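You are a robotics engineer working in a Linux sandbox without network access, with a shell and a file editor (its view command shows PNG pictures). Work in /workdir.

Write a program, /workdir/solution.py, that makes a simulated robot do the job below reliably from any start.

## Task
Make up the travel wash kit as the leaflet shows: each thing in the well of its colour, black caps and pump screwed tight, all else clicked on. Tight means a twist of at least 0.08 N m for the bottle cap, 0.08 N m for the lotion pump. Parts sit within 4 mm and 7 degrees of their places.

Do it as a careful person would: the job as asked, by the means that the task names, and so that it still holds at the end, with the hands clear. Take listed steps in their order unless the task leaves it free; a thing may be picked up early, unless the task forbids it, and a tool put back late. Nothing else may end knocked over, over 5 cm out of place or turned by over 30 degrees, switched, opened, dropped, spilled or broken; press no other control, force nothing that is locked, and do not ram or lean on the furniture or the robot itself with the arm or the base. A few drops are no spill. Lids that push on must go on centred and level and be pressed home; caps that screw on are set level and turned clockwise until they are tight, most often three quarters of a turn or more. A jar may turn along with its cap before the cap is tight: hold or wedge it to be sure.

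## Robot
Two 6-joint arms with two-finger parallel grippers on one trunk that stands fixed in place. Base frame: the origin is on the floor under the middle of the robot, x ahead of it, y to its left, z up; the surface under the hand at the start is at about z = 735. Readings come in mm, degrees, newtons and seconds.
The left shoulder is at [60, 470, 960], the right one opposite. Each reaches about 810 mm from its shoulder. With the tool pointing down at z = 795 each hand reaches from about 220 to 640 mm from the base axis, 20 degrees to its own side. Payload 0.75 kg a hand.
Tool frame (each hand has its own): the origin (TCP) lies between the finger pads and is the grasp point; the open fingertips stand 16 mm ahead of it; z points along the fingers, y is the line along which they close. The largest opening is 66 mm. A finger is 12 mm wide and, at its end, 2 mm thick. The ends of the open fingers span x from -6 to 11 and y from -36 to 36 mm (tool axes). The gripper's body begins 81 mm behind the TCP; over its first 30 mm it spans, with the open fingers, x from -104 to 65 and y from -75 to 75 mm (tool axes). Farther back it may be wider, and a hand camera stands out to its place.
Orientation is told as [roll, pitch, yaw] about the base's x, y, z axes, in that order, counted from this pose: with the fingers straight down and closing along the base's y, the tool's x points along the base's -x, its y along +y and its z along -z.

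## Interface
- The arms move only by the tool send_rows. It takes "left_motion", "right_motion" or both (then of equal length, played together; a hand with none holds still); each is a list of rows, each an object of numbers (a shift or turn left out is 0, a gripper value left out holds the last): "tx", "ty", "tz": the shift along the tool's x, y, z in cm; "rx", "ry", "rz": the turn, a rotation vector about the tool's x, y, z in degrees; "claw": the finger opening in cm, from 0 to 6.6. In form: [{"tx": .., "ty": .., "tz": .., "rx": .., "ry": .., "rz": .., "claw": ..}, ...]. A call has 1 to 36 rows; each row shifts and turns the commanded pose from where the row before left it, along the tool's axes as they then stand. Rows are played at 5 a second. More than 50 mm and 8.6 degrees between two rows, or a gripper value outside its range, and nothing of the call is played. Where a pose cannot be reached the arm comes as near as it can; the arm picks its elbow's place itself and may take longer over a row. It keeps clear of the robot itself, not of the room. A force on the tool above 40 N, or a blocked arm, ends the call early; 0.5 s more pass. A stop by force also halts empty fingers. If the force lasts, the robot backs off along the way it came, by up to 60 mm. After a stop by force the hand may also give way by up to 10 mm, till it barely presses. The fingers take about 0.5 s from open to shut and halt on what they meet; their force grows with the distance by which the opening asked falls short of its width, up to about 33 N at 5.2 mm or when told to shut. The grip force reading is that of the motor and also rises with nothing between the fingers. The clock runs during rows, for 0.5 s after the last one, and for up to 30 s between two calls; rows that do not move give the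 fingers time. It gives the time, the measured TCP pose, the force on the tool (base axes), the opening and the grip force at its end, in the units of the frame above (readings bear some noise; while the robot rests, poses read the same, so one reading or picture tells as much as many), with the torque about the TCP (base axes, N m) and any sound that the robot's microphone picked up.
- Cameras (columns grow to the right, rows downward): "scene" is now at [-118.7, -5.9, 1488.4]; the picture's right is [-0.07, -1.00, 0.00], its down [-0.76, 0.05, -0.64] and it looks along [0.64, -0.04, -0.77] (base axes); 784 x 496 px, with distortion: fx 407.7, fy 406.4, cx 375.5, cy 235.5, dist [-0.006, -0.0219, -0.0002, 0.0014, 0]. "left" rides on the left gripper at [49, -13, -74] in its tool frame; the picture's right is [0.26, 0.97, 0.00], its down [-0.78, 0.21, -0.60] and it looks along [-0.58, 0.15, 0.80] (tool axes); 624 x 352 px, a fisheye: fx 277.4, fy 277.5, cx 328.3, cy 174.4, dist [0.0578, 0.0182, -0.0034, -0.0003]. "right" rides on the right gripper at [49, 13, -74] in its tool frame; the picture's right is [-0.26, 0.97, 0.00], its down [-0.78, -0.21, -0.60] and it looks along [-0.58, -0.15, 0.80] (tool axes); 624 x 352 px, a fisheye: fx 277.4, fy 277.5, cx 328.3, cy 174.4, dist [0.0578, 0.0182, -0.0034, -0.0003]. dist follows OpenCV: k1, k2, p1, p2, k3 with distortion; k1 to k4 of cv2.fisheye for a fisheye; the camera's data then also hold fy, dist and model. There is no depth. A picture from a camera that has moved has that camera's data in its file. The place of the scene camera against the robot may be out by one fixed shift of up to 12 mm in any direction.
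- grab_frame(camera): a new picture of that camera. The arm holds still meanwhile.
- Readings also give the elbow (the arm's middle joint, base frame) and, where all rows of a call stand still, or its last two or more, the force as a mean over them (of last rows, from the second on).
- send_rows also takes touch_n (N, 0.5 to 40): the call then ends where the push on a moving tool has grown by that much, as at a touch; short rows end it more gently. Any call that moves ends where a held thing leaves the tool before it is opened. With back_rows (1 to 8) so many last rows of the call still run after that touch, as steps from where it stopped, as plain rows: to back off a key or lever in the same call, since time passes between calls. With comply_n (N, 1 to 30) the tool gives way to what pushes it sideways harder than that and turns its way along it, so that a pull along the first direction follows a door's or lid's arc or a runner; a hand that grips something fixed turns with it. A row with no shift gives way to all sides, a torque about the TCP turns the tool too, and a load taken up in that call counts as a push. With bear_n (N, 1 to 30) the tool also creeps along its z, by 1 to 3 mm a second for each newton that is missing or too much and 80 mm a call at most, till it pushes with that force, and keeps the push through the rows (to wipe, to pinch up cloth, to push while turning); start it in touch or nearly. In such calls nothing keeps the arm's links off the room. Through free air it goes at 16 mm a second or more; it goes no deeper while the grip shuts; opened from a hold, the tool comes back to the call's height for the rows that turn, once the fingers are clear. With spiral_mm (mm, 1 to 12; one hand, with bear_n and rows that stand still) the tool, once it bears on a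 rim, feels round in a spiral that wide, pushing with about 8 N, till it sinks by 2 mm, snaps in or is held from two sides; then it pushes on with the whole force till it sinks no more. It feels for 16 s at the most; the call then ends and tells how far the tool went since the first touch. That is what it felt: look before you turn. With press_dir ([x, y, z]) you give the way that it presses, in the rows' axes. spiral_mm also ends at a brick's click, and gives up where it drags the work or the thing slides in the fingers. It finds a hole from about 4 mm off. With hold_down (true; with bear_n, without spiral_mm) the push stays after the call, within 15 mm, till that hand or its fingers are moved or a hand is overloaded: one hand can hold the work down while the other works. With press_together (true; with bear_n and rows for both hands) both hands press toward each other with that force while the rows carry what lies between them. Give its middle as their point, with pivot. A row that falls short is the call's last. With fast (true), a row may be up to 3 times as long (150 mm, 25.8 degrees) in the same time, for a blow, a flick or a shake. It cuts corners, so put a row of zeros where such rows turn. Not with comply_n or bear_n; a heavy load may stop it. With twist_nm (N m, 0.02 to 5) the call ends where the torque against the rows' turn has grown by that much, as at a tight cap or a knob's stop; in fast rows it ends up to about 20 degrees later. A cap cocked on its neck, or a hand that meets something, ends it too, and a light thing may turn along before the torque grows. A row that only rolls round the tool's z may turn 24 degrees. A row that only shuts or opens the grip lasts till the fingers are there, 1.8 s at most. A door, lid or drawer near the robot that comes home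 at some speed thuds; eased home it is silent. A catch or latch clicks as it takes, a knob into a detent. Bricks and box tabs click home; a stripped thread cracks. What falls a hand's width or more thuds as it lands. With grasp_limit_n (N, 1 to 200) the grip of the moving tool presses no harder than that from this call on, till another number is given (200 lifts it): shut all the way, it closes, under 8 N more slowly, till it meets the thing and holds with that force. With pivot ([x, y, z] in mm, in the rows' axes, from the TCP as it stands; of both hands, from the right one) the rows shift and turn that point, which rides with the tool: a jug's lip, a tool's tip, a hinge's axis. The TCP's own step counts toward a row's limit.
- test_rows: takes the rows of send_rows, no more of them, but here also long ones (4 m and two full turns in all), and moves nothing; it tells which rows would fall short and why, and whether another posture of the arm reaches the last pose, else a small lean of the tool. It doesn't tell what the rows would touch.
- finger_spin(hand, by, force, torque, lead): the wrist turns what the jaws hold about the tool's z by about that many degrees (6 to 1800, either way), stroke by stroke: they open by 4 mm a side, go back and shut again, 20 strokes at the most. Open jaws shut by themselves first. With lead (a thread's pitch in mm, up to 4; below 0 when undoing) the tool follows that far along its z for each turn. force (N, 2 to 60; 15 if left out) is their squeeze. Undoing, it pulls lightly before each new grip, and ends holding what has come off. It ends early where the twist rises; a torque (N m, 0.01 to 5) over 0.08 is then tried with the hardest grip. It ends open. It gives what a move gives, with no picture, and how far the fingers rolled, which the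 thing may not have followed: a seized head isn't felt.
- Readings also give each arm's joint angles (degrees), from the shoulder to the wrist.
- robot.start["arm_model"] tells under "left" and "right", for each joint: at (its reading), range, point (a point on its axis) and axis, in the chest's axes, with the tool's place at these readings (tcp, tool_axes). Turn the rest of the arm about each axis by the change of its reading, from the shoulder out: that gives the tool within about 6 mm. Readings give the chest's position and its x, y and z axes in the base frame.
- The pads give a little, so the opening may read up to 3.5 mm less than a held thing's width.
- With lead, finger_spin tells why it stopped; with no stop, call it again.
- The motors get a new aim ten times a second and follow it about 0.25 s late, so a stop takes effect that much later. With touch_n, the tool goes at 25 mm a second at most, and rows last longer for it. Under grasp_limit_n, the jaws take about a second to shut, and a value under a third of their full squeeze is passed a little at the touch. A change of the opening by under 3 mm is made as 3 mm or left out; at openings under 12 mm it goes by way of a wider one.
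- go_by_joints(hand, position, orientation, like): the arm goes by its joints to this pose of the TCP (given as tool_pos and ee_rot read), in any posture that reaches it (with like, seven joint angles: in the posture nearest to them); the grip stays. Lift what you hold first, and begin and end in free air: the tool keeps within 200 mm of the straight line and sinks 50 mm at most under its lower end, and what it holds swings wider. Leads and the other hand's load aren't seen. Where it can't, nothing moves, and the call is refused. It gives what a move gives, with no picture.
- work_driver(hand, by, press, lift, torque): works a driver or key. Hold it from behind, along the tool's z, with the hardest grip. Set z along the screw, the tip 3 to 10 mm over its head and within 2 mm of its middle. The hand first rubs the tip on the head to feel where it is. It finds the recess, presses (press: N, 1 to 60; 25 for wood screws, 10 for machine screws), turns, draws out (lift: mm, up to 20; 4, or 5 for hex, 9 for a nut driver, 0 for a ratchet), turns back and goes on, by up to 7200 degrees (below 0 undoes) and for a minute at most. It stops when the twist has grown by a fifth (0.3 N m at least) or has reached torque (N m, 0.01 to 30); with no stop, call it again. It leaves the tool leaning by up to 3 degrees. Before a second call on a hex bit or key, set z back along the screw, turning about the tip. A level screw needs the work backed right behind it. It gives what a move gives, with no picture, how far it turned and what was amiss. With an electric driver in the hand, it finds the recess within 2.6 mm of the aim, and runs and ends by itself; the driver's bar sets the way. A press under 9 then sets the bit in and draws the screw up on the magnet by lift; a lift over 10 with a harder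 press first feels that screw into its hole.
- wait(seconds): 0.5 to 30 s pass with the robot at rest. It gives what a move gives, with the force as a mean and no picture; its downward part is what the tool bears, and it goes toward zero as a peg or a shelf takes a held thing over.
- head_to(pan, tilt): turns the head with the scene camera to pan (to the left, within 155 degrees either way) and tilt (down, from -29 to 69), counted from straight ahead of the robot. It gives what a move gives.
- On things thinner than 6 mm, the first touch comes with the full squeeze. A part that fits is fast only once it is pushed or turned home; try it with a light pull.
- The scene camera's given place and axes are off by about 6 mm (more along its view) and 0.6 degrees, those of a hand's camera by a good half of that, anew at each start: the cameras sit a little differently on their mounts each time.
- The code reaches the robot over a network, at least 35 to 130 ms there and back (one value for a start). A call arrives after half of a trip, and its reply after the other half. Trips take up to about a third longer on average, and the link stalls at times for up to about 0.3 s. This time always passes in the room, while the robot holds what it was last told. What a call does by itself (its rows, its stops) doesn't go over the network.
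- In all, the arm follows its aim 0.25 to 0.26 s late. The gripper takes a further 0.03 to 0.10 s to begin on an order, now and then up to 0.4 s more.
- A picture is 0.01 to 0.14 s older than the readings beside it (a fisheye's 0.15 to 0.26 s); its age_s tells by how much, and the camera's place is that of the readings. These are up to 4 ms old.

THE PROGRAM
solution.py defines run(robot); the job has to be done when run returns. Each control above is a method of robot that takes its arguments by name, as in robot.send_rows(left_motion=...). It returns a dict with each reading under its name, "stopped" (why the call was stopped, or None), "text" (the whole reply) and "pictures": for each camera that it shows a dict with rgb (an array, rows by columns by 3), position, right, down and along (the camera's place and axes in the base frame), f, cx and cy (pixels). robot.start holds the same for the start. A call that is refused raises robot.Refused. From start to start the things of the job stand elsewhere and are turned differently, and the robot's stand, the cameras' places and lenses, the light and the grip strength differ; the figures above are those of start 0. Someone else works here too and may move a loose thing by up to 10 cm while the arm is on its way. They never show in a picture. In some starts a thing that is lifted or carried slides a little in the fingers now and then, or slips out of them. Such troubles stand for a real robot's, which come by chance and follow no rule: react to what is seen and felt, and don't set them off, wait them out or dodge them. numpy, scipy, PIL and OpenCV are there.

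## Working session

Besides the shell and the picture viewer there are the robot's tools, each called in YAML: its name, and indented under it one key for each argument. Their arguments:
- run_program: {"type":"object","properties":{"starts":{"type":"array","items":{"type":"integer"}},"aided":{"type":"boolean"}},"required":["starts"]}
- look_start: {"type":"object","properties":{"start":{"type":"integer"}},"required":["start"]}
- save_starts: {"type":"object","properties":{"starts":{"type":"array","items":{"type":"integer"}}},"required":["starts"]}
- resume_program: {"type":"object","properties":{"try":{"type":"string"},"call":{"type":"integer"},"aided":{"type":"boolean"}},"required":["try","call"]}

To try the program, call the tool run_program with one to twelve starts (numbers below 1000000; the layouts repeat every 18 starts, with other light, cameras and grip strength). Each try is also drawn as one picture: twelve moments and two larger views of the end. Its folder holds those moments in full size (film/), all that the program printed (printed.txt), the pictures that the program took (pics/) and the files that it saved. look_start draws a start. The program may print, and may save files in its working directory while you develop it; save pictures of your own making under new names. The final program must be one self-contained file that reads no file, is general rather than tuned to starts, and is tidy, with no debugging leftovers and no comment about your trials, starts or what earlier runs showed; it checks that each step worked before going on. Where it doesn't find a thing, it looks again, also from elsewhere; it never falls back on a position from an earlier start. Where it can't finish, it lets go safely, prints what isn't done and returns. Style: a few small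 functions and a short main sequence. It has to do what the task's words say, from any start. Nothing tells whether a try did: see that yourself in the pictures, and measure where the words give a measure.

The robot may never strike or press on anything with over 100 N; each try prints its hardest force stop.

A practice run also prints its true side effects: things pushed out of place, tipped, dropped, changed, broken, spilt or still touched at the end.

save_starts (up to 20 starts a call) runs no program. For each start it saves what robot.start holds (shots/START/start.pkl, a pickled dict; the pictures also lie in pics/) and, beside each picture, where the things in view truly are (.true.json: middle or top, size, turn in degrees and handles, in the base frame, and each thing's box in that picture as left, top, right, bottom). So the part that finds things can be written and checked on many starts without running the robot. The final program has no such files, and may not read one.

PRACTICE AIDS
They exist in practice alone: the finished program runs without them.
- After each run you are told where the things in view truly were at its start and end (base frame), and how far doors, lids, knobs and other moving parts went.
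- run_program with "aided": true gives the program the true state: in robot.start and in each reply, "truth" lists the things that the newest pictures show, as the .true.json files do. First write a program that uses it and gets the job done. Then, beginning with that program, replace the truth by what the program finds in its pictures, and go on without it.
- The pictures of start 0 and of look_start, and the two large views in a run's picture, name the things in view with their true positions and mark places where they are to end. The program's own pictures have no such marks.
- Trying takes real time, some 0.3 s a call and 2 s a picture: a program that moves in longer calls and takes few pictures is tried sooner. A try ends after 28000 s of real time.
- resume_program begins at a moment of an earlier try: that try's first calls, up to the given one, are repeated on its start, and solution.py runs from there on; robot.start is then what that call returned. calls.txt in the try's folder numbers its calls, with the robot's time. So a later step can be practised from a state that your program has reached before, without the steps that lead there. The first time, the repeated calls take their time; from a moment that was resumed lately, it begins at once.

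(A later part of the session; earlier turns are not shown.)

```bash
cd /workdir && cat src/e_solid.py src/f_things.py src/f_tsearch.py
```

```text
# ---------------------------------------------------------------- shapes

class Solid:
    """A stack of rings (z, half width[, corner radius[, half depth, shift along y]]) with a bore (radius, floor z)."""

    def __init__(self, *rings, bore=None):
        self.rings = np.array([(*r, *(r[1], r[1], 0)[len(r) - 2:]) for r in rings], float)
        self.bore = bore
        self.low, self.high = self.rings[[0, -1], 0]
        self.middle, self.radius = Z * (self.low + self.high) / 2, self.rings[:, 1].max()
        inner = [(self.high, *[bore[0]] * 3, 0), (bore[1], *[bore[0]] * 3, 0)] if bore else []
        rings = np.array([(self.low, 0, 0, 0, 0), *self.rings, *inner, (bore[1] if bore else self.high, 0, 0, 0, 0)])
        z, half, corner, depth, shift = rings.T[..., None]
        a = np.radians(np.arange(3.75, 360, 7.5))
        x = (half - corner) * np.sign(np.cos(a)) + corner * np.cos(a)
        y = (depth - corner) * np.sign(np.sin(a)) + corner * np.sin(a) + shift
        self.corners = V = np.stack([x, y, z + 0 * x], -1)
        W = np.roll(V, -1, 1)
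        N = unit(np.cross(W[1:] - V[:-1], V[1:] - W[:-1]))
        around = np.stack([V[1:-1], W[1:-1], N[:-1], N[1:]], 2)
        upward = np.stack([V[1:], V[:-1], np.roll(N, 1, 1), N], 2)
        self.edges = np.vstack([around.reshape(-1, 4, 3), upward.reshape(-1, 4, 3)])

    def distance(self, points):
        """Roughly how far points lie outside; below 0 inside."""
        z = points[..., 2]
        levels = self.rings[:, 0] + 1e-4 * np.arange(len(self.rings))
        half, corner, depth, shift = (np.interp(z, levels, column) for column in self.rings.T[1:])
        dx, dy = abs(points[..., 0]) - half + corner, abs(points[..., 1] - shift) - depth + corner
        side = np.hypot(np.maximum(dx, 0), np.maximum(dy, 0)) + np.minimum(np.maximum(dx, dy), 0) - corner
        end = np.maximum(self.low - z, z - self.high)
        return np.where((side > 0) & (end > 0), np.hypot(side, end), np.maximum(side, end))

    def outline(self, eye):
        """The contours and sharp rims in sight from eye, as points, directions and outward normals.

        The normals are short where an edge lies in front of the solid itself, and so may not show.
        """
        a, b, n, m = self.edges.swapaxes(0, 1)
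        facing = np.sum(n * (eye - a), 1) > 0, np.sum(m * (eye - a), 1) > 0
        convex = np.sum(np.cross(m, n) * (b - a), 1) > 0
        rim = facing[0] & facing[1] & (np.sum(n * m, 1) < 0.2) & convex
        a, b, n, m = self.edges[(facing[0] != facing[1]) | rim].swapaxes(0, 1)
        counts = np.ceil(np.linalg.norm(b - a, axis=1) / 2.5).astype(int)
        index = np.repeat(np.arange(len(a)), counts)
        share = (np.arange(len(index)) - (np.cumsum(counts) - counts)[index] + 0.5) / counts[index]
        edges = np.stack([a[index] + share[:, None] * (b - a)[index], unit(b - a)[index], unit(n + m)[index]], 1)
        rays = unit(eye - edges[:, :1]) * np.r_[np.geomspace(0.8, 12, 12), 16:72:4][:, None]
        edges[(self.distance(edges[:, :1] - rays) < -0.25).any(1), 2] *= 0.25
        return edges[(self.distance(edges[:, :1] + rays) > -0.25).all(1)]

    def hull(self):
        return self.corners[1:len(self.rings) + 1, ::4].reshape(-1, 3)


def cylinder(radius, height):
    return Solid((0, radius), (height, radius))


def box(half_x, half_y, low, high):
    return Solid((low, half_x, 0.5, half_y), (high, half_x, 0.5, half_y))


def bottle(neck):
    fillet = [(5 - 5 * np.sin(a), 12 + 5 * np.cos(a), 5 * np.cos(a)) for a in np.radians([87, 60, 30, 0])]
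    return Solid(*fillet, *[(66 - z, *rest) for z, *rest in fillet[::-1]], (66, neck), (78, neck), bore=(7.1, 60))


def jar(radius, bevel, shoulder, neck, height, bore):
    return Solid((0, radius - bevel), (bevel, radius), (shoulder - bevel, radius), (shoulder, radius - bevel),
                 (shoulder, neck), (height - 0.5, neck), (height, neck - 0.5), bore=(bore, 5))


def clearances(poses, clusters, obstacles, limit=25.0):
    """For each pose, how near the clusters of points that ride with it come to the obstacles, up to limit."""
    centres = clusters.mean(1)
    radii = 1.2 * np.linalg.norm(clusters - centres[:, None], axis=2).max(1)
    room = np.full(len(poses), limit)
    for thing in obstacles:
        local = inverse(thing.T) @ poses
        R, p = local[:, :3, :3].swapaxes(1, 2), local[:, None, :3, 3]
        near = np.flatnonzero(thing.shape.distance(p[:, 0]) - np.linalg.norm(clusters, axis=2).max() * 1.2 < room)
        i, k = np.nonzero(thing.shape.distance(centres @ R[near] + p[near]) - radii < room[near, None])
        thinness = 2 * max(9.5 - thing.shape.radius, 0)  # a thin thing could pass between the points
        np.minimum.at(room, near[i], thing.shape.distance(clusters[k] @ R[near[i]] + p[near[i]]).min(1) - thinness)
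    return room
# ---------------------------------------------------------------- the things of the kit
# A thing's frame lies at the bottom of its axis as it stands in the finished kit.

@dataclass(eq=False)
class Thing:
    name: str
    shape: Solid
    colour: str = ""
    holds: tuple = ()       # where fingers can hold it, best first: its width there, the lowest height for their tips
    base: "Thing" = None    # what it goes on; None for a well
    level: float = 0.0      # its height on that when it is home
    fixing: str = "well"    # well, click or screw
    meets: float = 0.0      # how far above its seat the close fit begins
    rests: float = 0.0      # how far above its seat it comes to rest before it is pressed or turned
    play: float = 1.0       # how far off it may be and still go in
    pushed: tuple = None    # the opening and the height of the fingertips that push it home, if not shut and on its top
    tilts: tuple = (0, 90)  # the angles from upright at which it can rest on the table, the usual one first
    square: bool = False
    squeeze: float = 200.0  # the hardest grip that it bears
    sure_at: float = 0.85   # how well a picture has to match it
    T: np.ndarray = None
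    strayed: bool = False   # whether it has moved by itself since it was last seen from close by
    placed: bool = False    # whether it is on its seat
    fast: bool = False      # whether it has gone in all the way
    done: bool = False      # whether a picture has shown that

    @property
    def middle(self):
        return apply(self.T, self.shape.middle)

    @property
    def lies(self):
        return tilt(self.T) > 45

    @property
    def is_plain(self):
        """Whether its outline does not tell its ends apart, though only one is open."""
        return len(self.shape.rings) == 2

    @property
    def end_for_end(self):
        return self.T @ pose(self.shape.high * Z, turn(X, 180))

    @property
    def alike(self):
        """The turns about its axis that make no difference."""
        return (0,) if self.shape is HEAD else (0, 180) if self.square else range(0, 360, 9)

    @property
    def lowest(self):
        """The thing at the bottom of its stack."""
        return self.base.lowest if self.base else self

    def rests_on(self, other):
        return self.base is not None and (self.base is other or self.base.rests_on(other))

    def outline(self, eye):
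        """Its edges as seen from eye, but for bristles that are near enough to show one by one."""
        edges = self.shape.outline(eye)
        return edges[edges[:, 0, 2] < 28] if self.shape is HEAD and np.linalg.norm(eye) < 135 else edges

    def distance(self, points):
        return self.shape.distance(apply(inverse(self.T), points))


NOZZLE = Solid((0, 6), (1.3, 6.9), (7.5, 6.9), (7.5, 9.7), (12.8, 9.7), (12.8, 4.2), (17, 2.2), bore=(1, 12))
PUMP = Solid((-42.7, 1), (-41.7, 2.1), (0, 2.1), (0, 14.5), (1, 15.5), (16.3, 15.5), (16.3, 12.4), (20.5, 12.4),
             (20.5, 7), (36.5, 7))
TUBE = cylinder(11.3, 66.5)
POT = jar(19, 1.5, 25.3, 16.3, 31, 13.4)
NECK, PLATE, BRISTLES = (2.6, 2.6, 2.6, 0.7), (4.3, 1, 1.8, 1.7), (3.3, 1, 5.3, -1.8)
HEAD = Solid((-12, 3.2), (-11, 3.8), (0, 3.8), (0, 6), (0.6, 6.5), (6.2, 6.5), (14.8, 3.5), (14.8, *NECK), (35, *NECK),
             (35, *PLATE), (36.3, *PLATE), (36.3, *BRISTLES), (52.7, *BRISTLES), (52.7, *PLATE), (54, *PLATE))
LEAFLET = Solid((0, 213, 0.5, 98, 96), (259, 213, 0.5, 4, 151))
STAND, HEAD_IN_STAND = box(55, 23, 0, 53), pose([29, 0, 53])


def kit():
    """The things in the order of the leaflet's steps."""
    def in_well(name, shape, colour, depth, *holds, **more):
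        return Thing(name, shape, colour, holds, level=-depth, meets=depth, square=WELLS[colour][1] > 0, **more)

    shampoo, conditioner, lotion = (
        in_well(f"{name} bottle", bottle(neck), colour, 26, (34, 44), (2 * neck, 67), pushed=(15, 78))
        for name, colour, neck in (("shampoo", "green", 10), ("conditioner", "orange", 10), ("lotion", "purple", 12)))
    pots = [in_well(f"{name} cream pot", POT, colour, 13, (38, 16), (32.6, 26), pushed=(28, 31), squeeze=9)
            for name, colour in (("day", "yellow"), ("night", "blue"))]
    handle = in_well("toothbrush handle", jar(9.9, 0.6, 65.6, 8, 71, 4.1), "teal", 26, (20, 45), (20, 52))
    balm = in_well("lip balm", Solid((0, 8.3), (1.7, 10), (60, 10), (61.6, 8.5)), "pink", 26, (20, 45), (20, 52))
    nozzles = [Thing("bottle nozzle", NOZZLE, "white", [(19.4, 8.5)], b, 70.5, "click", 7.5, 7, pushed=(10.5, 12.8), tilts=(0, 66, 90, 150))
               for b in (shampoo, conditioner)]
    pump = Thing("lotion pump", PUMP, "pale", [(31, 3), (14, 23)], lotion, 66, "screw", 12, 7, tilts=(90, 113, 71))
    caps = [Thing("bottle cap", cylinder(13.9, 24.8), "black", [(28, 10), (28, 15)], b, 66, "screw", 16.5, 7) for b in (shampoo, conditioner)]
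    cover = Thing("pump cover", cylinder(15.4, 23.9), "purple", [(31, 10), (31, 15)], pump, 16.3, "click", 4.3, 4.3)
    lids = [Thing("pot lid", cylinder(19.5, 11), "white", [(39, 3)], pot, 25, "click", 6, 1.7) for pot in pots]
    head = Thing("toothbrush head", HEAD, "pale", [(13, 1.5)], handle, 71, "click", 12, 5, pushed=(0, 15), sure_at=0.75)
    tube = Thing("brush cover", TUBE, "teal", [(22, 30), (22, 50), (22, 12)], head, -5.7, "click", 61, 7, play=2.4, tilts=(90, 0))
    return [shampoo, conditioner, lotion, *nozzles, pump, *caps, cover, *pots, handle, balm, *lids, head, tube]


def neighbours_things():
    tube, disc = Solid((0, 18), (80, 18), bore=(13, 5)), cylinder(18, 8)
    return [Thing("neighbour's", shape, colour, sure_at=0.55) for shape, colour in 3 * [(tube, "beige")] + 3 * [(disc, "grey")]]
# ---------------------------------------------------------------- finding things on the table

CELL = 4.0
CROSS = np.array([0 * X, X, Y, -X, -Y])
TABLE = plane_grid((300, 540), CELL) + [500, 50, 0]


def resting_poses(thing, angle, roll=0):
    """The ways in which the thing may rest at this angle from upright, with its middle over the origin."""
    shape, R = thing.shape, turn(Y, angle) @ turn(Z, roll)
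    height = -((shape.hull() - shape.middle) @ R[2]).min()
    if shape is HEAD and not angle:
        height = HEAD_IN_STAND[2, 3] + shape.middle[2]
    return [pose((TABLE_Z + height) * Z, turn(Z, yaw) @ R) @ pose(-shape.middle) for yaw in range(0, 360 if angle % 180 else 1, 15)]


def table_slice(view, z, known):
    """The pixels of the table's cells at the height z, and whether they are in sight past the known things."""
    uv = view.pixels(TABLE + z * Z)
    seen = sample(view.clear, uv)
    for thing in known:
        points = apply(thing.T, thing.shape.hull())
        shadow = view.eye + (points - view.eye) * (view.eye[2] - z) / np.maximum(view.eye[2] - points[:, 2:], 30)
        cv2.fillConvexPoly(seen, cv2.convexHull(((shadow - TABLE[0, 0])[:, :2] / CELL + 0.5).astype(np.int32)), 0)
    return uv, seen


def match_maps(thing, poses, views, known):
    """For each pose and cell: how much of the thing's colour lies inside its shape and how little round it."""
    T, near = poses[0], plane_grid((52, 52), CELL)
    levels = [apply(T, thing.shape.middle)[2]] if tilt(T) > 45 else T[2, 3] + thing.shape.high * np.array([0.15, 0.5, 0.8])
    total, weight = np.zeros((2, len(poses), *TABLE.shape[:2]), np.float32)
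    for view, z in itertools.product(views, levels):
        uv, seen = table_slice(view, z, known)
        colour = sample(view.likeness[thing.colour], uv) * seen
        sharp = np.minimum(1.5 * view.focal[0] / np.linalg.norm(TABLE + z * Z - view.eye, axis=2), 1)
        for k, T in enumerate(poses):
            distance = thing.shape.distance(apply(inverse(T), near + z * Z))
            inside, ring = (w / w.sum() for w in (np.clip(0.5 - distance / CELL, 0, 1), 1.0 * (abs(distance - 7) < 4)))
            (a, a_seen), (b, b_seen) = ([cv2.filter2D(m, -1, w) for m in (colour, seen)] for w in (inside, ring))
            total[k] += sharp * a_seen * cv2.dilate(a - a_seen * b / (b_seen + 0.01), np.ones((3, 3)))
            weight[k] += sharp * a_seen ** 2
    return total / (weight + 0.15 * len(levels))


def candidates(thing, poses, views, known, region, n=5):
    """The n poses in a region of the table that match best, some way apart, and how well they do."""
    maps = match_maps(thing, poses, views, known)
    best = cv2.GaussianBlur(maps.max(0), (0, 0), 0.8) * region
    while n and best.max() > 0.1:
        cell = np.unravel_index(best.argmax(), best.shape)
        T, match = shifted(poses[maps[:, cell[0], cell[1]].argmax()], TABLE[cell]), best[cell]
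        best[np.linalg.norm(TABLE - TABLE[cell], axis=2) < 25] = 0
        if clearances(T[None], thing.shape.hull()[None], known)[0] > -8:
            n -= 1
            yield T, match


def fit_thing(thing, views, prior, spread, reaches, frame, colour=None, blockers=(), start=None):
    """Like fit, with the spread along and about the axes of frame."""
    inner = inverse(frame) @ prior

    def outline(eye):
        return placed(inner, thing.outline(apply(inverse(inner), eye)))

    T, share, count = fit(views, outline, frame, spread, reaches, colour, blockers, None if start is None else start @ inverse(inner))
    return T @ inner, share, count


def fit_loose(thing, views, prior, reaches, **options):
    """Fits a thing that may have slid or turned, but stays as level as it is."""
    lean, yaw = 1.5 if thing.shape is HEAD else 0.7, 10 if thing.square or tilt(prior) > 45 else 3 * (thing.shape is HEAD)
    return fit_thing(thing, views, prior, (8, 8, 1.5, lean, lean, yaw), reaches, pose(apply(prior, thing.shape.middle)), **options)


def nearest_views(views, points, n):
    return sorted(views, key=lambda v: np.linalg.norm(v.eye - points.mean(0)) / v.focal[0] / (v.sees(points).mean() ** 3 + 1e-3))[:n]


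def outline_match(thing, T, views, known):
    """The pose near T that fits the edges in the best of the views, and how well it does."""
    views = nearest_views(views, apply(T, thing.shape.hull()), 3)
    if thing.shape is HEAD and tilt(T) < 45:
        return best_fit(fit(views, stand_outline, spun(T, yaw), (4, 4, 1, 0, 0, 4), (5, 3, 2), blockers=known) for yaw in range(-126, -53, 8))
    return best_fit(fit_loose(thing, [view], spun(T, yaw), (8, 5, 3, 2), colour=thing.colour, blockers=known)
                    for view in views for yaw in range(0, 90 if thing.square and tilt(T) < 45 else 1, 23))


def stand_outline(eye):
    """The edges of the brush head and its stand, in the head's frame."""
    head = HEAD.outline(eye)
    return np.vstack([head[head[:, 0, 2] > 0], placed(inverse(HEAD_IN_STAND), STAND.outline(apply(HEAD_IN_STAND, eye)))])


def labels_along_y(thing, T, views):
    """T turned so that a bottle's labels are on its y faces."""
    def plainness(T):
        total = 0.0
        for view, side in itertools.product(views, (1, -1)):
            face = apply(T, [(x, side * 17, z) for x in (-5, 0, 5) for z in (39, 45, 51)])
            facing = max(unit(view.eye - face[4]) @ T[:3, 1] * side, 0)
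            total += facing ** 2 * view.sees(face) @ (sample(view.likeness[thing.colour], view.pixels(face)) - 0.4)
        return total

    return min((T, spun(T, 90)), key=plainness)


def search(thing, views, known, region):
    """Where the views show the thing in a region of the table, apart from the known things; None if nowhere."""
    found = [(match + share * count / (count + 10), T, match, share, count)
             for angle in thing.tilts[:None if thing.strayed else 1]
             for rough, match in candidates(thing, resting_poses(thing, angle), views, known, region)
             for T, share, count in [outline_match(thing, rough, views, known)]]
    search.found = sorted(found, key=lambda f: -f[0])  #DBG
    score, T = max(found, key=lambda f: f[0], default=(0, None))[:2]
    return None if score < thing.sure_at else labels_along_y(thing, T, views) if thing.square else T


def search_leaflets(view, caddy):
    """The leaflet behind the caddy and the neighbour's one to the left of it."""
    board = np.pad(np.full((60, 84), 1 / 60 / 84, np.float32), 3, constant_values=-1 / 900)
    paper = view.likeness["grey"] * np.minimum(view.rgb.mean(2) / np.mean(view.grey), 1)
    sheet, feet = plane_grid((162.5, 1100), 5.0).swapaxes(0, 1) + 150 * X, caddy[0, 3] + np.arange(40, 170, 4)
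    match = np.array([cv2.matchTemplate(sample(paper, view.pixels(apply(pose([x, 0, TABLE_Z], turn(Y, -60)), sheet))), board, cv2.TM_CCORR)[0]
                      for x in feet])
    y = 5.0 * np.arange(match.shape[1]) - 877.5
    places = [np.unravel_index((match - ~where).argmax(), match.shape) for where in (abs(y - caddy[1, 3]) < 200, y > caddy[1, 3] + 450)]
    return [Thing("leaflet", LEAFLET, T=pose([feet[i], y[k], TABLE_Z], turn(Z, -90))) for i, k in places]


def has_gone(thing, view, others):
    """Whether the picture shows bare table where a part of the thing should be."""
    for share in (0.15, 0.5, 0.8):
        points = apply(thing.T, 3 * CROSS + share * thing.shape.high * Z)
        if unblocked(view, points, others).all() and sample(view.likeness["bare"], view.pixels(points)).min() > 0.6:
            return True
    return False


def hollowness(end, radius, view):
    """How much darker than its rim the round end at this pose is within."""
    spokes = circle_edges(0 * X, radius)[:, :1] * np.linspace(0.27, 0.89, 15)[:, None]
    light = sample(view.rgb, view.pixels(apply(end, spokes))).mean(2)
    return 1 - np.percentile(light[:, :10].min(1) / (light[:, 11:].max(1) + 1), 25)
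```

```bash
cd /workdir && cat src/g_arm.py src/h_room.py src/i_calib.py
```

```text
# ---------------------------------------------------------------- one arm
# The motors' readings are off by a few degrees and the joints trail their aims by their friction.
# An Arm learns the first and allows for the second, so that its users deal in true poses only.

ERROR_SPREAD = np.array([2, 1, 1, 4, 3, 4, 0.2, 0.5, 4, 4, 4, 0.4, 0.4, 0.4])  # joints, base's tilt, camera's mount
FRICTION = np.array([0.155, 0.465, 0.36, 0.11, 0.185, 0.155])  # degrees by which a joint trails
SAG = np.array([0, 0.156, 0.105, 0.4, 0.14, 0])  # degrees for each N m of weight_torques
SLACK = np.array([0, 0.3, 0.3, 0, 0, 0])  # the share of its friction that a joint leans on at rest
GIVE = np.array([0.3, 0.57, 0.3, 0.5, 0.5, 1.0])  # degrees for each N m
HOME = np.array([0, -8, 108, 0, 80, 0.0])
OUT_OF_REACH = "out of reach"


def rows_between(A, B):
    step = inverse(A) @ B
    n = int(max(gap(A, B) / 48, np.linalg.norm(to_rotvec(step[:3, :3])) / 8.3)) + 1
    poses = [between(A, B, k / n) for k in range(n + 1)]
    steps = [inverse(a) @ b for a, b in zip(poses, poses[1:])]
    return [dict(zip(("tx", "ty", "tz", "rx", "ry", "rz"), map(float, np.r_[s[:3, 3] / 10, to_rotvec(s[:3, :3])])))
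            for s in steps]


class Arm:
    def __init__(self, robot, side):
        self.robot, self.side = robot, side
        self.errors = np.zeros(len(ERROR_SPREAD))
        self.way = np.ones(6)  # the direction in which each joint moved last
        self.signs = np.array([-1, 1, 1, -1, 1, -1]) if side == "left" else np.ones(6)
        self.drift, self.swerve = np.zeros(3), np.zeros(3)  # by how much it misses its aim in free air, and more when sinking
        self.push, self.grey = np.zeros(3), np.ones(3)
        self.heard_snap = False
        self.take(robot.start)
        self.aim = self.read_pose
        self.nominal_mount = inverse(self.read_pose) @ picture_pose(robot.start["pictures"][side])

    def take(self, reply):
        position, rpy, angles = (reply[f"{self.side}_{key}"] for key in ("tool_pos", "ee_rot", "joint angles"))
        self.read_pose = pose(position, Rotation.from_euler("xyz", rpy, degrees=True).as_matrix() @ DOWN)
        angles = np.delete(angles, 2) * self.signs
        exact = backward(self.side, self.read_pose, angles)
        self.read = exact if abs(exact - angles).max() < 1 else angles
        self.width, self.reply = reply[f"{self.side}_grip_width"], reply
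        self.heard_snap |= any(word in reply.get("text", "") for word in ("snap", "click"))

    def base(self, errors):
        return pose(SHOULDER[self.side], from_rotvec(np.r_[errors[6:8], 0])) @ pose(-SHOULDER[self.side])

    def mount(self, errors):
        return pose(errors[8:11]) @ nudged(self.nominal_mount, np.r_[0, 0, 0, errors[11:]])

    def camera(self, read, errors):
        return self.base(errors) @ forward(self.side, read + errors[:6]) @ self.mount(errors)

    @property
    def tool(self):
        return self.base(self.errors) @ forward(self.side, self.read + self.errors[:6])

    @property
    def q(self):
        return backward(self.side, self.tool, self.read)

    def look(self):
        view = View(self.robot.grab_frame(camera=self.side)["pictures"][self.side], self.grey)
        view.T, view.tool, view.read = self.camera(self.read, self.errors), self.tool, self.read
        hide_fingers(view, view.tool, self.width)
        return view

    def lag(self, q, way):
        """How far each joint comes to rest from its aim."""
        weight = weight_torques(self.side, q)
        return SAG * weight - way * (FRICTION + [0, 0.078 * weight[1], 0, 0, 0, 0])

    def aim_for(self, q):
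        """The pose to command so that the joints come to rest at q and the fingertips push with self.push."""
        torques = joint_torques(self.side, q, self.push, apply(forward(self.side, q), FINGERTIP))
        aim = forward(self.side, q - self.errors[:6] - self.lag(q, self.way) + GIVE * torques)
        return shifted(inverse(self.base(self.errors)) @ aim, -self.drift - self.swerve)

    def rows_to(self, q):
        rows = rows_between(self.aim, self.aim_for(q))
        self.aim = self.aim_for(q)
        return rows

    def anchor(self, q=None):
        """Commands the aim outright, or that for q; rows only ever change it, and stops lose track of it."""
        aim, like = (self.aim, self.read) if q is None else (self.aim_for(q), q - self.errors[:6])
        rpy = Rotation.from_matrix(aim[:3, :3] @ DOWN).as_euler("xyz", degrees=True)
        with contextlib.suppress(self.robot.Refused):
            self.take(self.robot.go_by_joints(hand=self.side, position=aim[:3, 3].tolist(), orientation=rpy.tolist(),
                                              like=np.insert(like * self.signs, 2, 0).tolist()))
            self.aim = aim

    def send(self, rows, **options):
        """Plays the rows; returns why they were stopped, or None."""
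        for k in range(0, len(rows), 36):
            self.take(self.robot.send_rows(**{f"{self.side}_motion": rows[k:k + 36]}, **options))
            if self.reply["stopped"] or OUT_OF_REACH in self.reply["text"]:
                self.aim = forward(self.side, self.read - 0.67 * self.lag(self.read, 0))
                return self.reply["stopped"] or OUT_OF_REACH
        return None

    def follow(self, path, width=None, rest=1, **options):
        """Goes through the joint angles of path, one for each row, taking up a joint's slack where it turns back."""
        rows, last = [], self.q
        for q in path:
            way = np.where(abs(q - last) > 0.02, np.sign(q - last), self.way)
            turns_back, self.way = (way != self.way)[1:3].any(), way
            rows += (self.rows_to(last) if turns_back else []) + self.rows_to(q)
            last = q
        if width is not None:
            rows[0]["claw"] = float(np.clip(width, 0, 66)) / 10
        return self.send(rows + [{}] * rest, **options)

    def line(self, target, step):
        """Joint angles along the straight line to a tool pose, in steps that grow and shrink smoothly."""
        start, path = self.tool, [self.q]
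        angle = np.linalg.norm(to_rotvec(start[:3, :3].T @ target[:3, :3]))
        for share in eased(max(gap(start, target) / step, angle / 5)):
            path.append(backward(self.side, between(start, target, share), path[-1]))
            if not within_reach(path[-1]):
                raise Trouble(OUT_OF_REACH)
        return path[1:]

    def move(self, target, step=12.0, **options):
        return self.follow(self.line(target, step), **options)

    def advance(self, target, along, step=4.0, rest=1):
        """Goes on to target with each joint's slack kept where a motion in the direction along puts it."""
        q = backward(self.side, target, self.q)
        if not within_reach(q):
            raise Trouble(OUT_OF_REACH)
        rate = q - backward(self.side, shifted(target, -unit(along)), q)
        self.way = np.where(abs(rate) > 0.002, np.sign(rate), self.way)
        self.way[(q - self.q) * self.way < -0.6] *= -1
        aim = self.aim_for(q)
        aims = [self.aim] + [between(self.aim, aim, share) for share in eased(gap(self.aim, aim) / step)]
        self.aim = aim
        return self.send(sum(map(rows_between, aims, aims[1:]), []) + [{}] * rest)

    def glide(self, target, along, step=5.0):
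        """Advances through free air, and learns from what it misses the target by."""
        if self.advance(target, along, step) or gap(self.tool, target) > 11:
            raise Trouble("the hand met something")
        self.drift = np.clip(self.drift + 0.6 * (self.tool - target)[:3, 3], -6, 6)
        print("      glide miss", self.tool[:3, 3] - target[:3, 3], "drift", self.drift, self.way)  #DBG

    def sink(self, tool_at, along, force, lowest=-6.0):
        """Goes down through the poses tool_at(height) until it pushes with this force, or something snaps in."""
        push = 0.0
        while push < force and self.height(tool_at) > lowest and not self.heard_snap:
            self.push, target = -push * Z, tool_at(self.height(tool_at) - 2.5)
            stopped = self.advance(target, along)
            show(self, f"   down {push:.1f}", tool_at(0))  #DBG
            if stopped:
                break
            miss = (self.tool - target)[:3, 3]
            self.swerve[:2] = np.clip(self.swerve + 0.8 * (miss - np.clip(miss, -0.3, 0.3)), -3 - push / 2, 3 + push / 2)[:2]
            push = max(push + min(miss[2], 3) * min(0.25 + 0.1 * push, 0.7), 0)

    def height(self, tool_at):
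        return self.tool[2, 3] - tool_at(0)[2, 3]

    def ease(self):
        """Stops pushing, and stays where it is."""
        if self.push.any() or (self.way != SLACK).any():
            self.way, (self.push, self.drift, self.swerve) = SLACK, np.zeros((3, 3))
            self.follow([self.q], rest=0)

    def slant(self, tool):
        """Upward and a little sideways, so that waist and elbow too have their slack taken up on the way down."""
        wrist = unit(backed(tool, HAND)[:3, 3] - SHOULDER[self.side])
        return Z + 0.12 * np.cross(Z, wrist) + 0.1 * np.sign(wrist[2]) * wrist * [1, 1, 0]


class Trouble(Exception):
    """A step did not work."""


class NoWay(Trouble):
    """The arm can't get there."""


def eased(steps):
    n = int(1.3 * steps) + 1
    s = np.arange(1, n + 1) / n
    return 0.4 * s + 0.3 * (1 - np.cos(np.pi * s))
# ---------------------------------------------------------------- room for the hand

def lattice(xs, ys, zs, step):
    lines = [np.linspace(a, b, int(abs(b - a) / step) + 2) for a, b in (xs, ys, zs)]
    return np.array([p for p in itertools.product(*lines) if any(v in (ends[0], ends[-1]) for v, ends in zip(p, lines))])


FINGER_SKIN = np.unique(np.vstack(
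    [lattice(np.array([-2, 10]) + s * np.array([-17, 10]), (5 * s, 2 + 22 * s), (17 - 52 * s,) * 2, 9) for s in np.linspace(0, 1, 8)]
    + [lattice((-25, 25), (5, 34), (-44, -75), 13)]), axis=0)
BODY = [((-30, 30), (-78, 78), (-111, -77)), ((30, 69), (-34, 34), (-111, -64)), ((-108, -35), (-34, 34), (-150, -77)),
        ((-44, 44), (-50, 50), (-235, -125))]
BODY_SKIN = np.vstack([lattice(*block, step) for block, step in zip(BODY, (12, 11, 14, 16))])
PARKED = {"left": np.array([25, -30, 125, 0, 85, 0.0]), "right": np.array([-10, -30, 125, 0, 85, 0.0])}
FURNITURE = [Thing("table", box(2000, 2000, 0, TABLE_Z), T=pose()), Thing("trunk", box(165, 900, 700, 840), T=pose())]
USUAL_LOOKS = (range(-30, 31, 15), range(-15, 31, 15), (-55, -25, 0, 25, 55))  # the hand's yaws, leans and rolls
ALL_LOOKS = (range(-60, 61, 20), range(-15, 61, 15), range(-150, 151, 25))
UNSEEN = Thing("what may be on the table", box(2000, 2000, 0, TABLE_Z + 95), T=pose())


def clusters(points, depth):
    if not depth:
        return points[None]
    points, half = points[np.argsort(points[:, np.ptp(points, axis=0).argmax()])], (len(points) + 1) // 2
    return np.vstack([clusters(points[:half], depth - 1), clusters(points[-half:], depth - 1)])


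@functools.cache
def hand_skin(width):
    """Clusters of points on the fingertips, and on the rest of the hand."""
    points = np.vstack([finger_points(FINGER_SKIN, width, 1), finger_points(FINGER_SKIN, width, -1), BODY_SKIN])
    return clusters(points[points[:, 2] > 0], 1), clusters(points[points[:, 2] <= 0], 6)


def hand_room(tools, width, obstacles, limit=25.0):
    """How near the hand comes to the obstacles at each of its poses; the fingertips may come closer from above."""
    tips, rest = hand_skin(round(width))
    return np.minimum(clearances(shifted(tools, 6 * Z), tips, obstacles, limit), clearances(tools, rest, obstacles, limit))


def arm_at(side, tool, width):
    """A hand and the room that the robot keeps round its forearm, as obstacles for the other hand."""
    _, points, axes = chain(side, backward(side, tool))
    forearm = pose(points[2], np.column_stack([np.cross(axes[2], axes[3]), axes[2], axes[3]]))
    finger = Solid((-77, 25, 1, 17, 17), (-35, 22, 1, 15, 15), (17, 6, 1, 1, 1))
    return [Thing("forearm", cylinder(100, FOREARM), T=forearm),
            *(Thing("hand", box((x[1] - x[0]) / 2, y[1], *z), T=tool @ pose(np.mean(x) * X)) for x, y, z in BODY),
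            *(Thing("finger", finger, T=spun(tool @ pose(2.5 * X), angle) @ pose(width / 2 * Y)) for angle in (0, 180))]


def joint_path(side, corners):
    """Joint angles for each row along straight lines between the corners."""
    fine = np.vstack([np.linspace(a, b, 12, endpoint=False) for a, b in zip(corners, corners[1:])] + [corners[-1]])
    poses = [forward(side, q) for q in fine]
    rows = [max(gap(A, B) / 38, np.linalg.norm(to_rotvec(A[:3, :3].T @ B[:3, :3])) / 6.2, abs(a - b).max() / 7) + 1e-6
            for A, B, a, b in zip(poses, poses[1:], fine, fine[1:])]
    along = np.r_[0, np.cumsum(rows)]
    return np.column_stack([np.interp(eased(along[-1]) * along[-1], along, column) for column in fine.T])


def travel(arm, goal, obstacles, load=np.array([FINGERTIP]), width=None):
    """Goes to the joint angles goal, drawing up and back as far as needed; load is what it holds, in the tool's frame."""
    def room(path):
        tools = np.array([forward(arm.side, q) for q in path])
        return np.minimum(hand_room(tools, max(arm.width, width or 0), obstacles, 26.0), clearances(tools, load[None], obstacles, 26.0))

    def way_out(q, rise, share):
        higher = backward(arm.side, shifted(forward(arm.side, q), rise * Z), q)
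        higher = higher if within_reach(higher) else q
        return [q, higher, higher + share * (HOME - higher) * [0, 1, 1, 1, 1, 0]]

    if not within_reach(goal):
        raise Trouble(OUT_OF_REACH)
    needed, options = room([arm.q, goal]).min() - 1, []
    for rise, share in ((0, 0), (0, 0.15), (0, 0.3), (50, 0.15), (50, 0.5), (100, 0.2), (100, 0.6), (160, 0.3), (160, 1), (0, 1)):
        path = joint_path(arm.side, way_out(arm.q, rise, share) + way_out(goal, rise, share)[::-1])
        bulge = np.minimum(np.arange(len(path)), np.arange(len(path))[::-1])
        options.append(((room(path) - np.minimum(needed + 4 * bulge, 25)).min(), path))
        if options[-1][0] > 0:
            break
    spare, path = max(options, key=lambda option: option[0])
    print("   travel", arm.side, "share", f"{rise}/{share}", "spare", round(spare, 1), "needed", round(needed, 1), "rows", len(path))  #DBG
    arm.drift = np.zeros(3)
    if spare < -15:
        raise NoWay("no free way for the hand")
    stopped = arm.follow(path, width, rest=0)
    if stopped == OUT_OF_REACH:  # rows can't always take the wrist through its straight posture
        path = path[min(abs(path - arm.q)[:, [0, 1, 2, 4]].max(1).argmin() + 3, len(path) - 1):]
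        arm.anchor(path[0])
        stopped = OUT_OF_REACH if abs(path[0] - arm.q).max() > 8 else arm.follow(path, rest=0)
    if stopped:
        raise NoWay(stopped) if stopped == OUT_OF_REACH else Trouble(stopped)
    arm.anchor()


def is_parked(arm):
    return abs(arm.q - PARKED[arm.side]).max() < 12


def park(arm, obstacles):
    if not is_parked(arm):
        travel(arm, PARKED[arm.side], obstacles, width=66)


def viewpoints(arm, point, distance, obstacles, looks, room=24.0):
    """Postures from which the hand's camera looks down at the point, each with its line of sight and how many things are in it."""
    R = np.array([hand_axes(heading(point - SHOULDER[arm.side]) + yaw, lean) @ turn(Z, roll)
                  for yaw, lean, roll in itertools.product(*looks)])
    sights = R @ unit(arm.nominal_mount[:3, 2] + 0.15 * Z)
    tools = np.array(list(map(pose, point - distance * sights - R @ arm.nominal_mount[:3, 3], R)))
    q = backward(arm.side, tools)
    good = within_reach(q) & (q[:, 4] > 20) & (sights[:, 2] < -0.4)
    good[good] = hand_room(tools[good], 66, obstacles, room + 1) > room
    rays = point - sights[good, None] * np.arange(24, distance, 8)[:, None]
    hiding = sum((thing.distance(rays).min(1) < 8) & (thing.distance(point) > 15) for thing in obstacles)
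    return list(zip(q[good], sights[good], hiding))
# ---------------------------------------------------------------- learning the arms' errors

def caddy_viewpoints(arm, caddy, obstacles, n=9):
    """Postures, as unlike each other as can be, from which the hand's camera sees the caddy; the plainest one first."""
    found = [q for distance in (220, 270) for q, *_ in viewpoints(arm, caddy[:3, 3], distance, obstacles, ALL_LOOKS, 38.0)
             if posture_cost(q) < 6]
    weights = np.array([2, 2, 1.5, 1, 1.5, 0.5])
    chosen = [min(found, key=lambda q: abs(q[3]) + abs(q[5]) - tilt(forward(arm.side, q)))]
    while len(chosen) < n:
        chosen.append(max(found, key=lambda q: min(np.linalg.norm((q - c) * weights) for c in chosen)))
    return chosen[:1] + sorted(chosen[1:], key=lambda q: q[5])


def fingertip_sighting(arm, view):
    """Where the middle between the fingertips lies in the camera's frame."""
    view.clear = np.ones_like(view.clear)
    starts = [view.tool @ pose(step) for step in itertools.product((0, -5, 5), repeat=3)]
    T, share, _ = best_fit(fit([view], lambda eye: finger_edges(arm.width), view.tool, (4, 4, 4, 0.4, 0.4, 0.4),
                               (12, 8, 5, 3, 2), start=start) for start in starts)
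    print("   fingers", arm.width, apply(inverse(view.T) @ T, FINGERTIP), round(share, 2))  #DBG
    return [apply(inverse(view.T) @ T, FINGERTIP)] if share > 0.9 else []


def solve_errors(arms, sightings, fingertips, caddy):
    """Sets the arms' errors so that all sightings agree, and returns the caddy's pose."""
    n = len(ERROR_SPREAD)

    def misfits(x):
        T, out = nudged(caddy, np.r_[x[-3:-1], 0, 0, 0, x[-1]]), [x[:-3], x[-3:] / [15, 15, 3]]
        for k, arm in enumerate(arms):
            errors = x[k * n:k * n + n] * ERROR_SPREAD
            for read, seen in sightings[arm]:
                miss = inverse(T) @ arm.camera(read, errors) @ seen
                out += [miss[:3, 3] / 0.5, to_rotvec(miss[:3, :3]) / 0.15]
            out += [(apply(arm.mount(errors), tip) - FINGERTIP) / 0.3 for tip in fingertips[arm]]
        return np.concatenate(out)

    x = least_squares(misfits, np.zeros(n * len(arms) + 3), loss="soft_l1", f_scale=3).x
    for k, arm in enumerate(arms):
        arm.errors = x[k * n:k * n + n] * ERROR_SPREAD
        len(arms) > 1 and print("   errors", arm.side, arm.errors, len(sightings[arm]))  #DBG
    len(arms) > 1 and print("   misfit", misfits(x)[2 * n + 3:].std(), abs(misfits(x)[2 * n + 3:]).max())  #DBG
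    return nudged(caddy, np.r_[x[-3:-1], 0, 0, 0, x[-1]])


def calibrate(arms, caddy, obstacles):
    """Looks at the caddy from several sides with each hand; returns its true pose."""
    sightings, fingertips = {arm: [] for arm in arms}, {arm: [] for arm in arms}
    for arm in arms:
        guess, greys = caddy, []
        for q, width in zip(caddy_viewpoints(arm, caddy, obstacles), itertools.cycle((66, 40, 66, 52))):
            travel(arm, q, obstacles, width=width)
            arm.send([{}])
            view = arm.look()
            fingertips[arm] += fingertip_sighting(arm, copy.copy(view))
            rough = search_caddy(view, guess, 50, (-6, -3, 0, 3, 6), (0.92, 0.96, 1, 1.04, 1.08))
            T, share, _ = fit_caddy(view, rough)
            print("   caddy", round(share, 2))  #DBG
            if share > 0.8:
                sightings[arm].append((view.read, inverse(view.T) @ T))
                greys.append(caddy_grey(view, T))
                guess = solve_errors([arm], sightings, fingertips, caddy)
        park(arm, obstacles)
        if len(greys) < 3:
            raise Trouble(f"the {arm.side} hand's camera does not find the caddy")
        arm.grey = np.median(greys, 0)
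    return solve_errors(arms, sightings, fingertips, caddy)
```

```bash
cd /workdir && cat src/j_plan.py; cat dev/x0.py dev/x11.py; ls runs | tail -15; df -h /workdir | tail -1
```

```text
# ---------------------------------------------------------------- choosing grips

@dataclass(eq=False)
class Grip:
    arm: Arm
    hand: np.ndarray  # the tool's pose in the thing's frame
    width: float
    opening: float
    on_flats: bool
    cost: float


def hand_poses(height, faces, leans):
    """Poses of the tool with the fingers on the z axis and the lower corner of their tips at this height."""
    return [pose((height + 4.9 * abs(R[2, 0]) - 5.3 * R[2, 2]) * Z - R @ FINGERTIP, R)
            for R in itertools.starmap(hand_axes, itertools.product(faces, leans))]


def all_grips(arms, thing, spare=False):
    """The usual grips on the thing, and with spare the less good ones too."""
    leans, grips = range(-138, 139, 6) if thing.lies else range(0, 73, 6), []
    for arm, k, play in itertools.product(arms, range(len(thing.holds) if spare else 1), (15, 8)[:1 + spare]):
        width, height = thing.holds[k]
        faces = range(0, 360, 12) if thing.shape is HEAD else range(0, 180, 10 if k else 90) if thing.square else (0,)
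        grips += [Grip(arm, hand, width, width + play, thing.square and not k, 3 * (k > 0) + 1.5 * (play < 15))
                  for hand in hand_poses(height, faces, leans)]
    return grips


def all_pushes(arms, thing):
    """The ways to set the fingertips on the thing from above."""
    width, height = thing.pushed or (0, thing.shape.high)
    hands = hand_poses(height, range(0, 360 // len(thing.alike), 12), range(0, 73, 6))
    return [Grip(arm, hand, width, max(width + 6, 30), False, 0) for arm in arms for hand in hands]


def posture_cost(q):
    """How awkward the arm is at these joint angles; inf if it can't work there."""
    _, shoulder, elbow, roll, bend, spin = np.moveaxis(q, -1, 0)
    strains = np.maximum([(shoulder - 56) / 4, (58 - elbow) / 14, (26 - abs(bend)) / 8, abs(roll) / 90, abs(spin) / 140], 0)
    return np.where(within_reach(q) & (abs(bend) > 11) & (shoulder < 64), (strains ** 2).sum(0), np.inf)


def tool_costs(arm, tools, rise, width, obstacles):
    """What it costs to come to each of the tool poses along the fingers and to leave it upward; inf where that can't be."""
    series = np.stack([tools, shifted(tools, rise * Z), backed(tools, 25), backed(tools, 55)])
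    cost = posture_cost(backward(arm.side, series, backward(arm.side, tools))).max(0)
    cost += (np.degrees(np.arccos(np.clip(-tools[..., 2, 2], -1, 1))) / 45) ** 2
    room = np.where(cost < 14, 25.0, -9)
    for poses in series:
        room[room > -4] = np.minimum(room[room > -4], hand_room(poses[room > -4], width, obstacles))
    return np.where(room > -4, cost + 14 * np.exp(-room / 5), np.inf)


def grip_costs(thing, grips, T, rise, obstacles):
    """For each grip that works at the thing's pose T: its cost, and the best of the poses that are alike to T."""
    alike, found = np.array([spun(T, angle) for angle in thing.alike]), {}
    for (arm, opening), some in itertools.groupby(grips, lambda grip: (grip.arm, grip.opening)):
        some = list(some)
        costs = tool_costs(arm, alike @ np.array([grip.hand for grip in some])[:, None], rise, opening, obstacles)
        found |= {grip: (cost.min(), alike[cost.argmin()]) for grip, cost in zip(some, costs) if cost.min() < np.inf}
    return found


def cheapest(takes, puts):
    """The grip that suits both ends best: cost, grip, the thing's pose to take it by, its pose when put."""
    options = [(takes[g][0] + puts[g][0] + g.cost, g, takes[g][1], puts[g][1]) for g in takes if g in puts]
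    return min(options, key=lambda option: option[0], default=(np.inf, None, None, None))


def free_spots(bench, obstacles, n=7):
    """Places on the bare table, some way apart, with the most room round them."""
    bare = (sample(bench.scene.likeness["bare"], bench.scene.pixels(TABLE + TABLE_Z * Z)) > 0.5) & bench.ours & (TABLE[..., 1] > -340)
    room = np.min([CELL * cv2.distanceTransform(np.pad(bare, 1).astype(np.uint8), cv2.DIST_L2, 5)[1:-1, 1:-1] + 10,
                   *(thing.distance(TABLE + (TABLE_Z + 8) * Z) for thing in obstacles if thing not in FURNITURE)], axis=0)
    merit, spots = (np.minimum(room, 70) - 0.05 * np.linalg.norm(TABLE - [370, 0, 0], axis=2)) * (room > 38), []
    while len(spots) < n and merit.max() > 0:
        spots.append(TABLE[np.unravel_index(merit.argmax(), merit.shape)])
        merit[np.linalg.norm(TABLE - spots[-1], axis=2) < 80] = 0
    return spots


def carries(bench, thing, spare):
    """The best first carry, first straight to the seat and then by way of each stop on the table."""
    obstacles, grips, rise = bench.obstacles(thing), all_grips(bench.arms, thing, spare), bench.entry(thing) + 30
    takes, puts = grip_costs(thing, grips, thing.T, 50, obstacles), grip_costs(thing, grips, bench.seat(thing), rise, obstacles)
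    yield *cheapest(takes, puts), True
    if thing.shape is HEAD:  # it may face another way
        for yaw in range(30, 360, 30):
            cost, *carry = cheapest(takes, grip_costs(thing, list(takes), spun(bench.seat(thing), yaw), rise, obstacles))
            yield cost + 12, *carry, True
    if takes and puts and (thing.lies or thing.shape is not HEAD):
        best = {g for costs in (takes, puts) for g in sorted(costs, key=lambda g: costs[g][0] + g.cost)[:60]}
        upright = [spun(pose(TABLE_Z * Z), yaw) for yaw in range(0, 180 if thing.square else 1, 20)]
        ways = resting_poses(thing, 90)[::2] if thing.tilts[0] or tilt(thing.T) > 135 else upright
        for spot, way in itertools.product(free_spots(bench, obstacles), ways):
            rests = grip_costs(thing, [g for g in grips if g in best], shifted(way, spot), 50, obstacles)
            first, second = cheapest(takes, rests), cheapest(rests, puts)
            yield first[0] + second[0] + 2, *first[1:], False


def plan_carry(bench, thing):
    """The next carry toward the thing's seat: the grip, where the thing goes, and whether that is the seat."""
    best = (np.inf,)
    for spare in (False, True):
        for option in carries(bench, thing, spare):
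            best = min(best, option, key=lambda o: o[0])
            if option[-1] and best[0] < 7 + 2 * thing.lies:
                break
        if best[0] < 11:
            break
    if best[0] == np.inf:
        raise Trouble("no grip reaches both it and its place")
    print("  plan", thing.name, round(best[0], 1), best[1].arm.side, round(180 - tilt(best[1].hand)), "w", best[1].width, best[1].opening, round(heading(best[2][:3, 0])), round(heading(best[3][:3, 0])), best[3][:3, 3], best[4])  #DBG
    _, grip, thing.T, goal, final = best
    return grip, goal, final


def plan_push(bench, thing):
    """The best way to set the fingertips on the thing where it is."""
    costs = grip_costs(thing, all_pushes(bench.arms, thing), thing.T, 0, bench.obstacles(thing))
    if not costs:
        raise Trouble("no hand has room to push it")
    _, grip, thing.T, _ = cheapest(costs, costs)
    return grip


def corner_holds(bench, arm):
    """For some leans, the best pose of the tool in which this arm bears on its corner of the caddy, with its cost."""
    corner = bench.caddy.T @ pose([-101 if arm.side == "left" else 101, -53, 0])
    for lean in range(15, 61, 15):
        tools = corner @ np.array(hand_poses(0, range(0, 360, 10), [lean]))
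        costs = tool_costs(arm, tools, 20, 0, bench.obstacles())
        if costs.min() < np.inf:
            yield costs.min(), tools[costs.argmin()]


def stroke_options(arm, thing, obstacles):
    """The ways in which the arm can turn the thing: merit, grip, the spin at which a stroke begins and how far it goes."""
    spins = np.arange(-180, 300, 6)
    for grip in all_grips([arm], thing):
        tools = np.array([spun(pose(thing.T[:3, 3]), spin) for spin in spins]) @ grip.hand
        costs = tool_costs(arm, tools, 0, grip.opening, obstacles)
        costs[1:][abs(np.diff(backward(arm.side, tools), axis=0)).max(1) > 20] = np.inf
        for steps in range(5, 17):
            windows = np.lib.stride_tricks.sliding_window_view(costs, steps + 1)
            merit = steps / (8 + windows.mean(1) + windows.max(1))
            yield merit.max(), grip, spins[merit.argmax() + steps], 6 * steps


def plan_strokes(bench, thing):
    """Which arm holds the caddy and in which pose, and how the other one turns the thing."""
    options = [(merit / (1 + cost / 40), helper, tool, *strokes)
               for arm, helper in itertools.permutations(bench.arms) for cost, tool in corner_holds(bench, helper)
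               for merit, *strokes in stroke_options(arm, thing, bench.obstacles(thing) + arm_at(helper.side, tool, 0)) if merit]
    if not options:
        raise Trouble("no hand has room to turn it")
    best = max(options, key=lambda option: option[0])  #DBG
    print("  strokes", best[3].arm.side, round(180 - tilt(best[3].hand)), int(best[4]), best[5], "helper", round(180 - tilt(best[2])), round(best[0], 2))  #DBG
    return max(options, key=lambda option: option[0])[1:]
import pickle, time
np.set_printoptions(precision=2, suppress=True, linewidth=220)
LOG=[]
import builtins
_logf=open('log.txt','a',buffering=1)
def print(*a,**k): builtins.print(*a,**k,file=_logf)
def show(arm,tag,target=None):
    r=arm.reply; s=arm.side; T=arm.tool
    aimq=backward(s,arm.aim,arm.read)
    txt=[l for l in r['text'].split('\n') if any(w in l.lower() for w in ('sound','click','heard','felt','went','stop','thud','crack'))]
    print(tag,'t',r['time'],'p',T[:3,3],*(('err',T[:3,3]-target[:3,3],to_rotvec(T[:3,:3]@target[:3,:3].T)) if target is not None else ()),'F',np.array(r.get(s+'_mean force',r[s+'_contact_force'])),'M',np.array(r[s+'_moment']),'w',arm.width,r[s+'_grip_force'],r['stopped'] or '')
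    LOG.append((tag,dict(side=s,read=arm.read.copy(),q=arm.q,aim=arm.aim.copy(),aimq=aimq,target=target,way=arm.way.copy(),r={k:v for k,v in r.items() if k not in('truth','pictures')})))
def dump(): pickle.dump(SENT,open('sent.pkl','wb')); pickle.dump(LOG,open('log.pkl','wb')); pickle.dump((VIEWS,DRAWN),open('views.pkl','wb'))
NPIC=[0]
def draw(view,thing,T):
    E=placed(T,thing.outline(apply(inverse(T),view.eye))); im=cv2.resize(np.clip((view.rgb[...,::-1]/255)**.75*255,0,255).astype(np.uint8),None,fx=2,fy=2,interpolation=cv2.INTER_CUBIC)
    uv=view.pixels(E[:,0])*2+.5
    for u in uv: cv2.circle(im,(int(u[0]*16),int(u[1]*16)),10,(255,0,0),-1,cv2.LINE_AA,4)
    c=np.clip(uv.mean(0),[250,220],[998,484]).astype(int) if len(uv) else np.array([624,352])
    im=im[c[1]-220:c[1]+220,c[0]-250:c[0]+250][::-1,::-1].copy(); cv2.putText(im,f'{NPIC[0]} {thing.name}',(4,16),0,.55,(0,255,255),1)
    cv2.imwrite(f'o{NPIC[0]:03d}.jpg',im); DRAWN.append((len(VIEWS)-1,thing.name,T)); print('        ^o',NPIC[0]); NPIC[0]+=1
DRAWN=[]
class Counted:
    def __init__(s,robot,n=0): s.robot=robot; s.start=robot.start; s.Refused=robot.Refused; s.n=n; s.truth=None
    def __getattr__(s,k):
        f=getattr(s.robot,k)
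        def g(**kw):
            s.n+=1; r=f(**kw); s.truth=r.get('truth',s.truth)
            if k!='grab_frame':
                for l in r['text'].split('\n'):
                    if not any(l.startswith(w) for w in ('left_','right_','time','chest','head pan','Truly','truly')) and l.strip() and 'joints allow' not in l and 'stops so far' not in l.lower(): print('      TEXT',s.n,l[:260])
            return r
        return g
def report(view,thing,prior,fitted):
    T,share,count=fitted
    print("      see",thing.name,(T-prior)[:3,3],to_rotvec(T[:3,:3]@prior[:3,:3].T),round(share,2),count); draw(view,thing,T)
VIEWS=[]
_look=Arm.look
def look(self):
    v=_look(self); w=copy.copy(v); w.rgb=cv2.imencode('.jpg',np.clip(v.rgb+.5,0,255).astype(np.uint8),[1,97,cv2.IMWRITE_JPEG_SAMPLING_FACTOR,cv2.IMWRITE_JPEG_SAMPLING_FACTOR_444])[1]; w.clear=cv2.imencode('.png',v.clear.astype(np.uint8))[1]; w.n=NPIC[0]; w.__dict__.pop('likeness',0); w.side=self.side; VIEWS.append(w.__dict__); return v
Arm.look=look
def snap(a,tag=''):
    v=a.look(); im=cv2.resize(np.clip((v.rgb[...,::-1]/255)**.75*255,0,255).astype(np.uint8),None,fx=2,fy=2,interpolation=cv2.INTER_CUBIC)
    c=np.clip(v.pixels(apply(a.tool,FINGERTIP))*2,[250,220],[998,484]).astype(int)
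    im=im[c[1]-220:c[1]+220,c[0]-250:c[0]+250][::-1,::-1].copy(); cv2.putText(im,f'{NPIC[0]} {tag}',(4,16),0,.55,(0,255,255),1)
    cv2.imwrite(f'o{NPIC[0]:03d}.jpg',im); print('      #o',NPIC[0],tag); NPIC[0]+=1; return v

SENT=[]
_send=Arm.send
def send(self,rows,**o):
    r=_send(self,rows,**o); SENT.append((self.side,'send',self.read.copy(),backward(self.side,self.aim,self.read),self.way.copy(),self.push.copy(),self.width,len(rows))); return r
Arm.send=send
_anchor=Arm.anchor
def anchor(self,q=None):
    _anchor(self,q); SENT.append((self.side,'anchor',self.read.copy(),backward(self.side,self.aim,self.read),self.way.copy(),self.push.copy(),self.width,0))
Arm.anchor=anchor
def tr(b,*names,z=750):
    print('   TRUTH',*[f"{t['name'][:12]} {t['centre']} y{t['yaw']} t{t['tilt']};" for t in b.robot.truth if any(n in t['name'] for n in names) and t['centre'][2]>z]) if getattr(b.robot,'truth',None) else 0

_run=run; _assemble=assemble; _set_up=Bench.set_up; STATE=[]; BENCH=[]
def state(b,tag):
    STATE.append(dict(tag=tag,nviews=len(VIEWS),things=[(t.name,t.T,t.placed) for t in [b.caddy,b.stand]+b.fixtures+b.strangers+b.things],errors=[a.errors for a in b.arms],grey=[a.grey for a in b.arms],
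        scene={k:(cv2.imencode('.png',v.astype(np.uint8))[1] if k in('rgb','clear') else v) for k,v in b.scene.__dict__.items() if k!='likeness'},truth=b.robot.truth))
def now(b): return max(a.reply['time'] for a in b.arms)
def assemble(b,th):
    print('=====',th.name,'t',now(b),'call',b.robot.n,'real',round(time.time()-T0)); state(b,th.name); ok=_assemble(b,th); return ok
def set_up(b):
    BENCH.append(b); _set_up(b); state(b,'set up')
Bench.set_up=set_up
T0=time.time()
def guarded(f,robot):
    import traceback
    try: f(Counted(robot))
    except Exception: print(traceback.format_exc()); builtins.print('EXCEPTION')
    finally:
        if BENCH: print('END t',now(BENCH[0]),'real',round(time.time()-T0))
        dump(); pickle.dump(dict(states=STATE,start=robot.start),open('state.pkl','wb'))
def run(robot): guarded(_run,robot)
ATTEMPTS=4; RETRY_SHIFTS=RETRY_SHIFTS[:6]
def whole(robot):
    import traceback
    b=Bench(robot); b.set_up(); errors=0
    if 'prepare' in globals(): prepare(b)
    for k,t in enumerate(b.things+b.uppermost):
        if t.base and not t.base.done or k>16 and not t.done or now(b)>4200: continue
        try: assemble(b,t)
        except Trouble as e: print(e)
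        except robot.Refused as e: print('REFUSED',e); recover(b)
        except Exception:
            print(traceback.format_exc()); errors+=1
            if errors>1: raise
            recover(b)
    b.clear_way(); state(b,'end'); builtins.print('undone',[t.name for t in b.things if not t.done])
def run(robot): guarded(whole,robot)
030_start89
030_start90
030_start91
031_start100
031_start101
031_start102
031_start103
031_start105
031_start109
031_start93
031_start94
031_start96
031_start97
031_start98
031_start99
/dev/vda        252G  7.1G   75G   9% /
```

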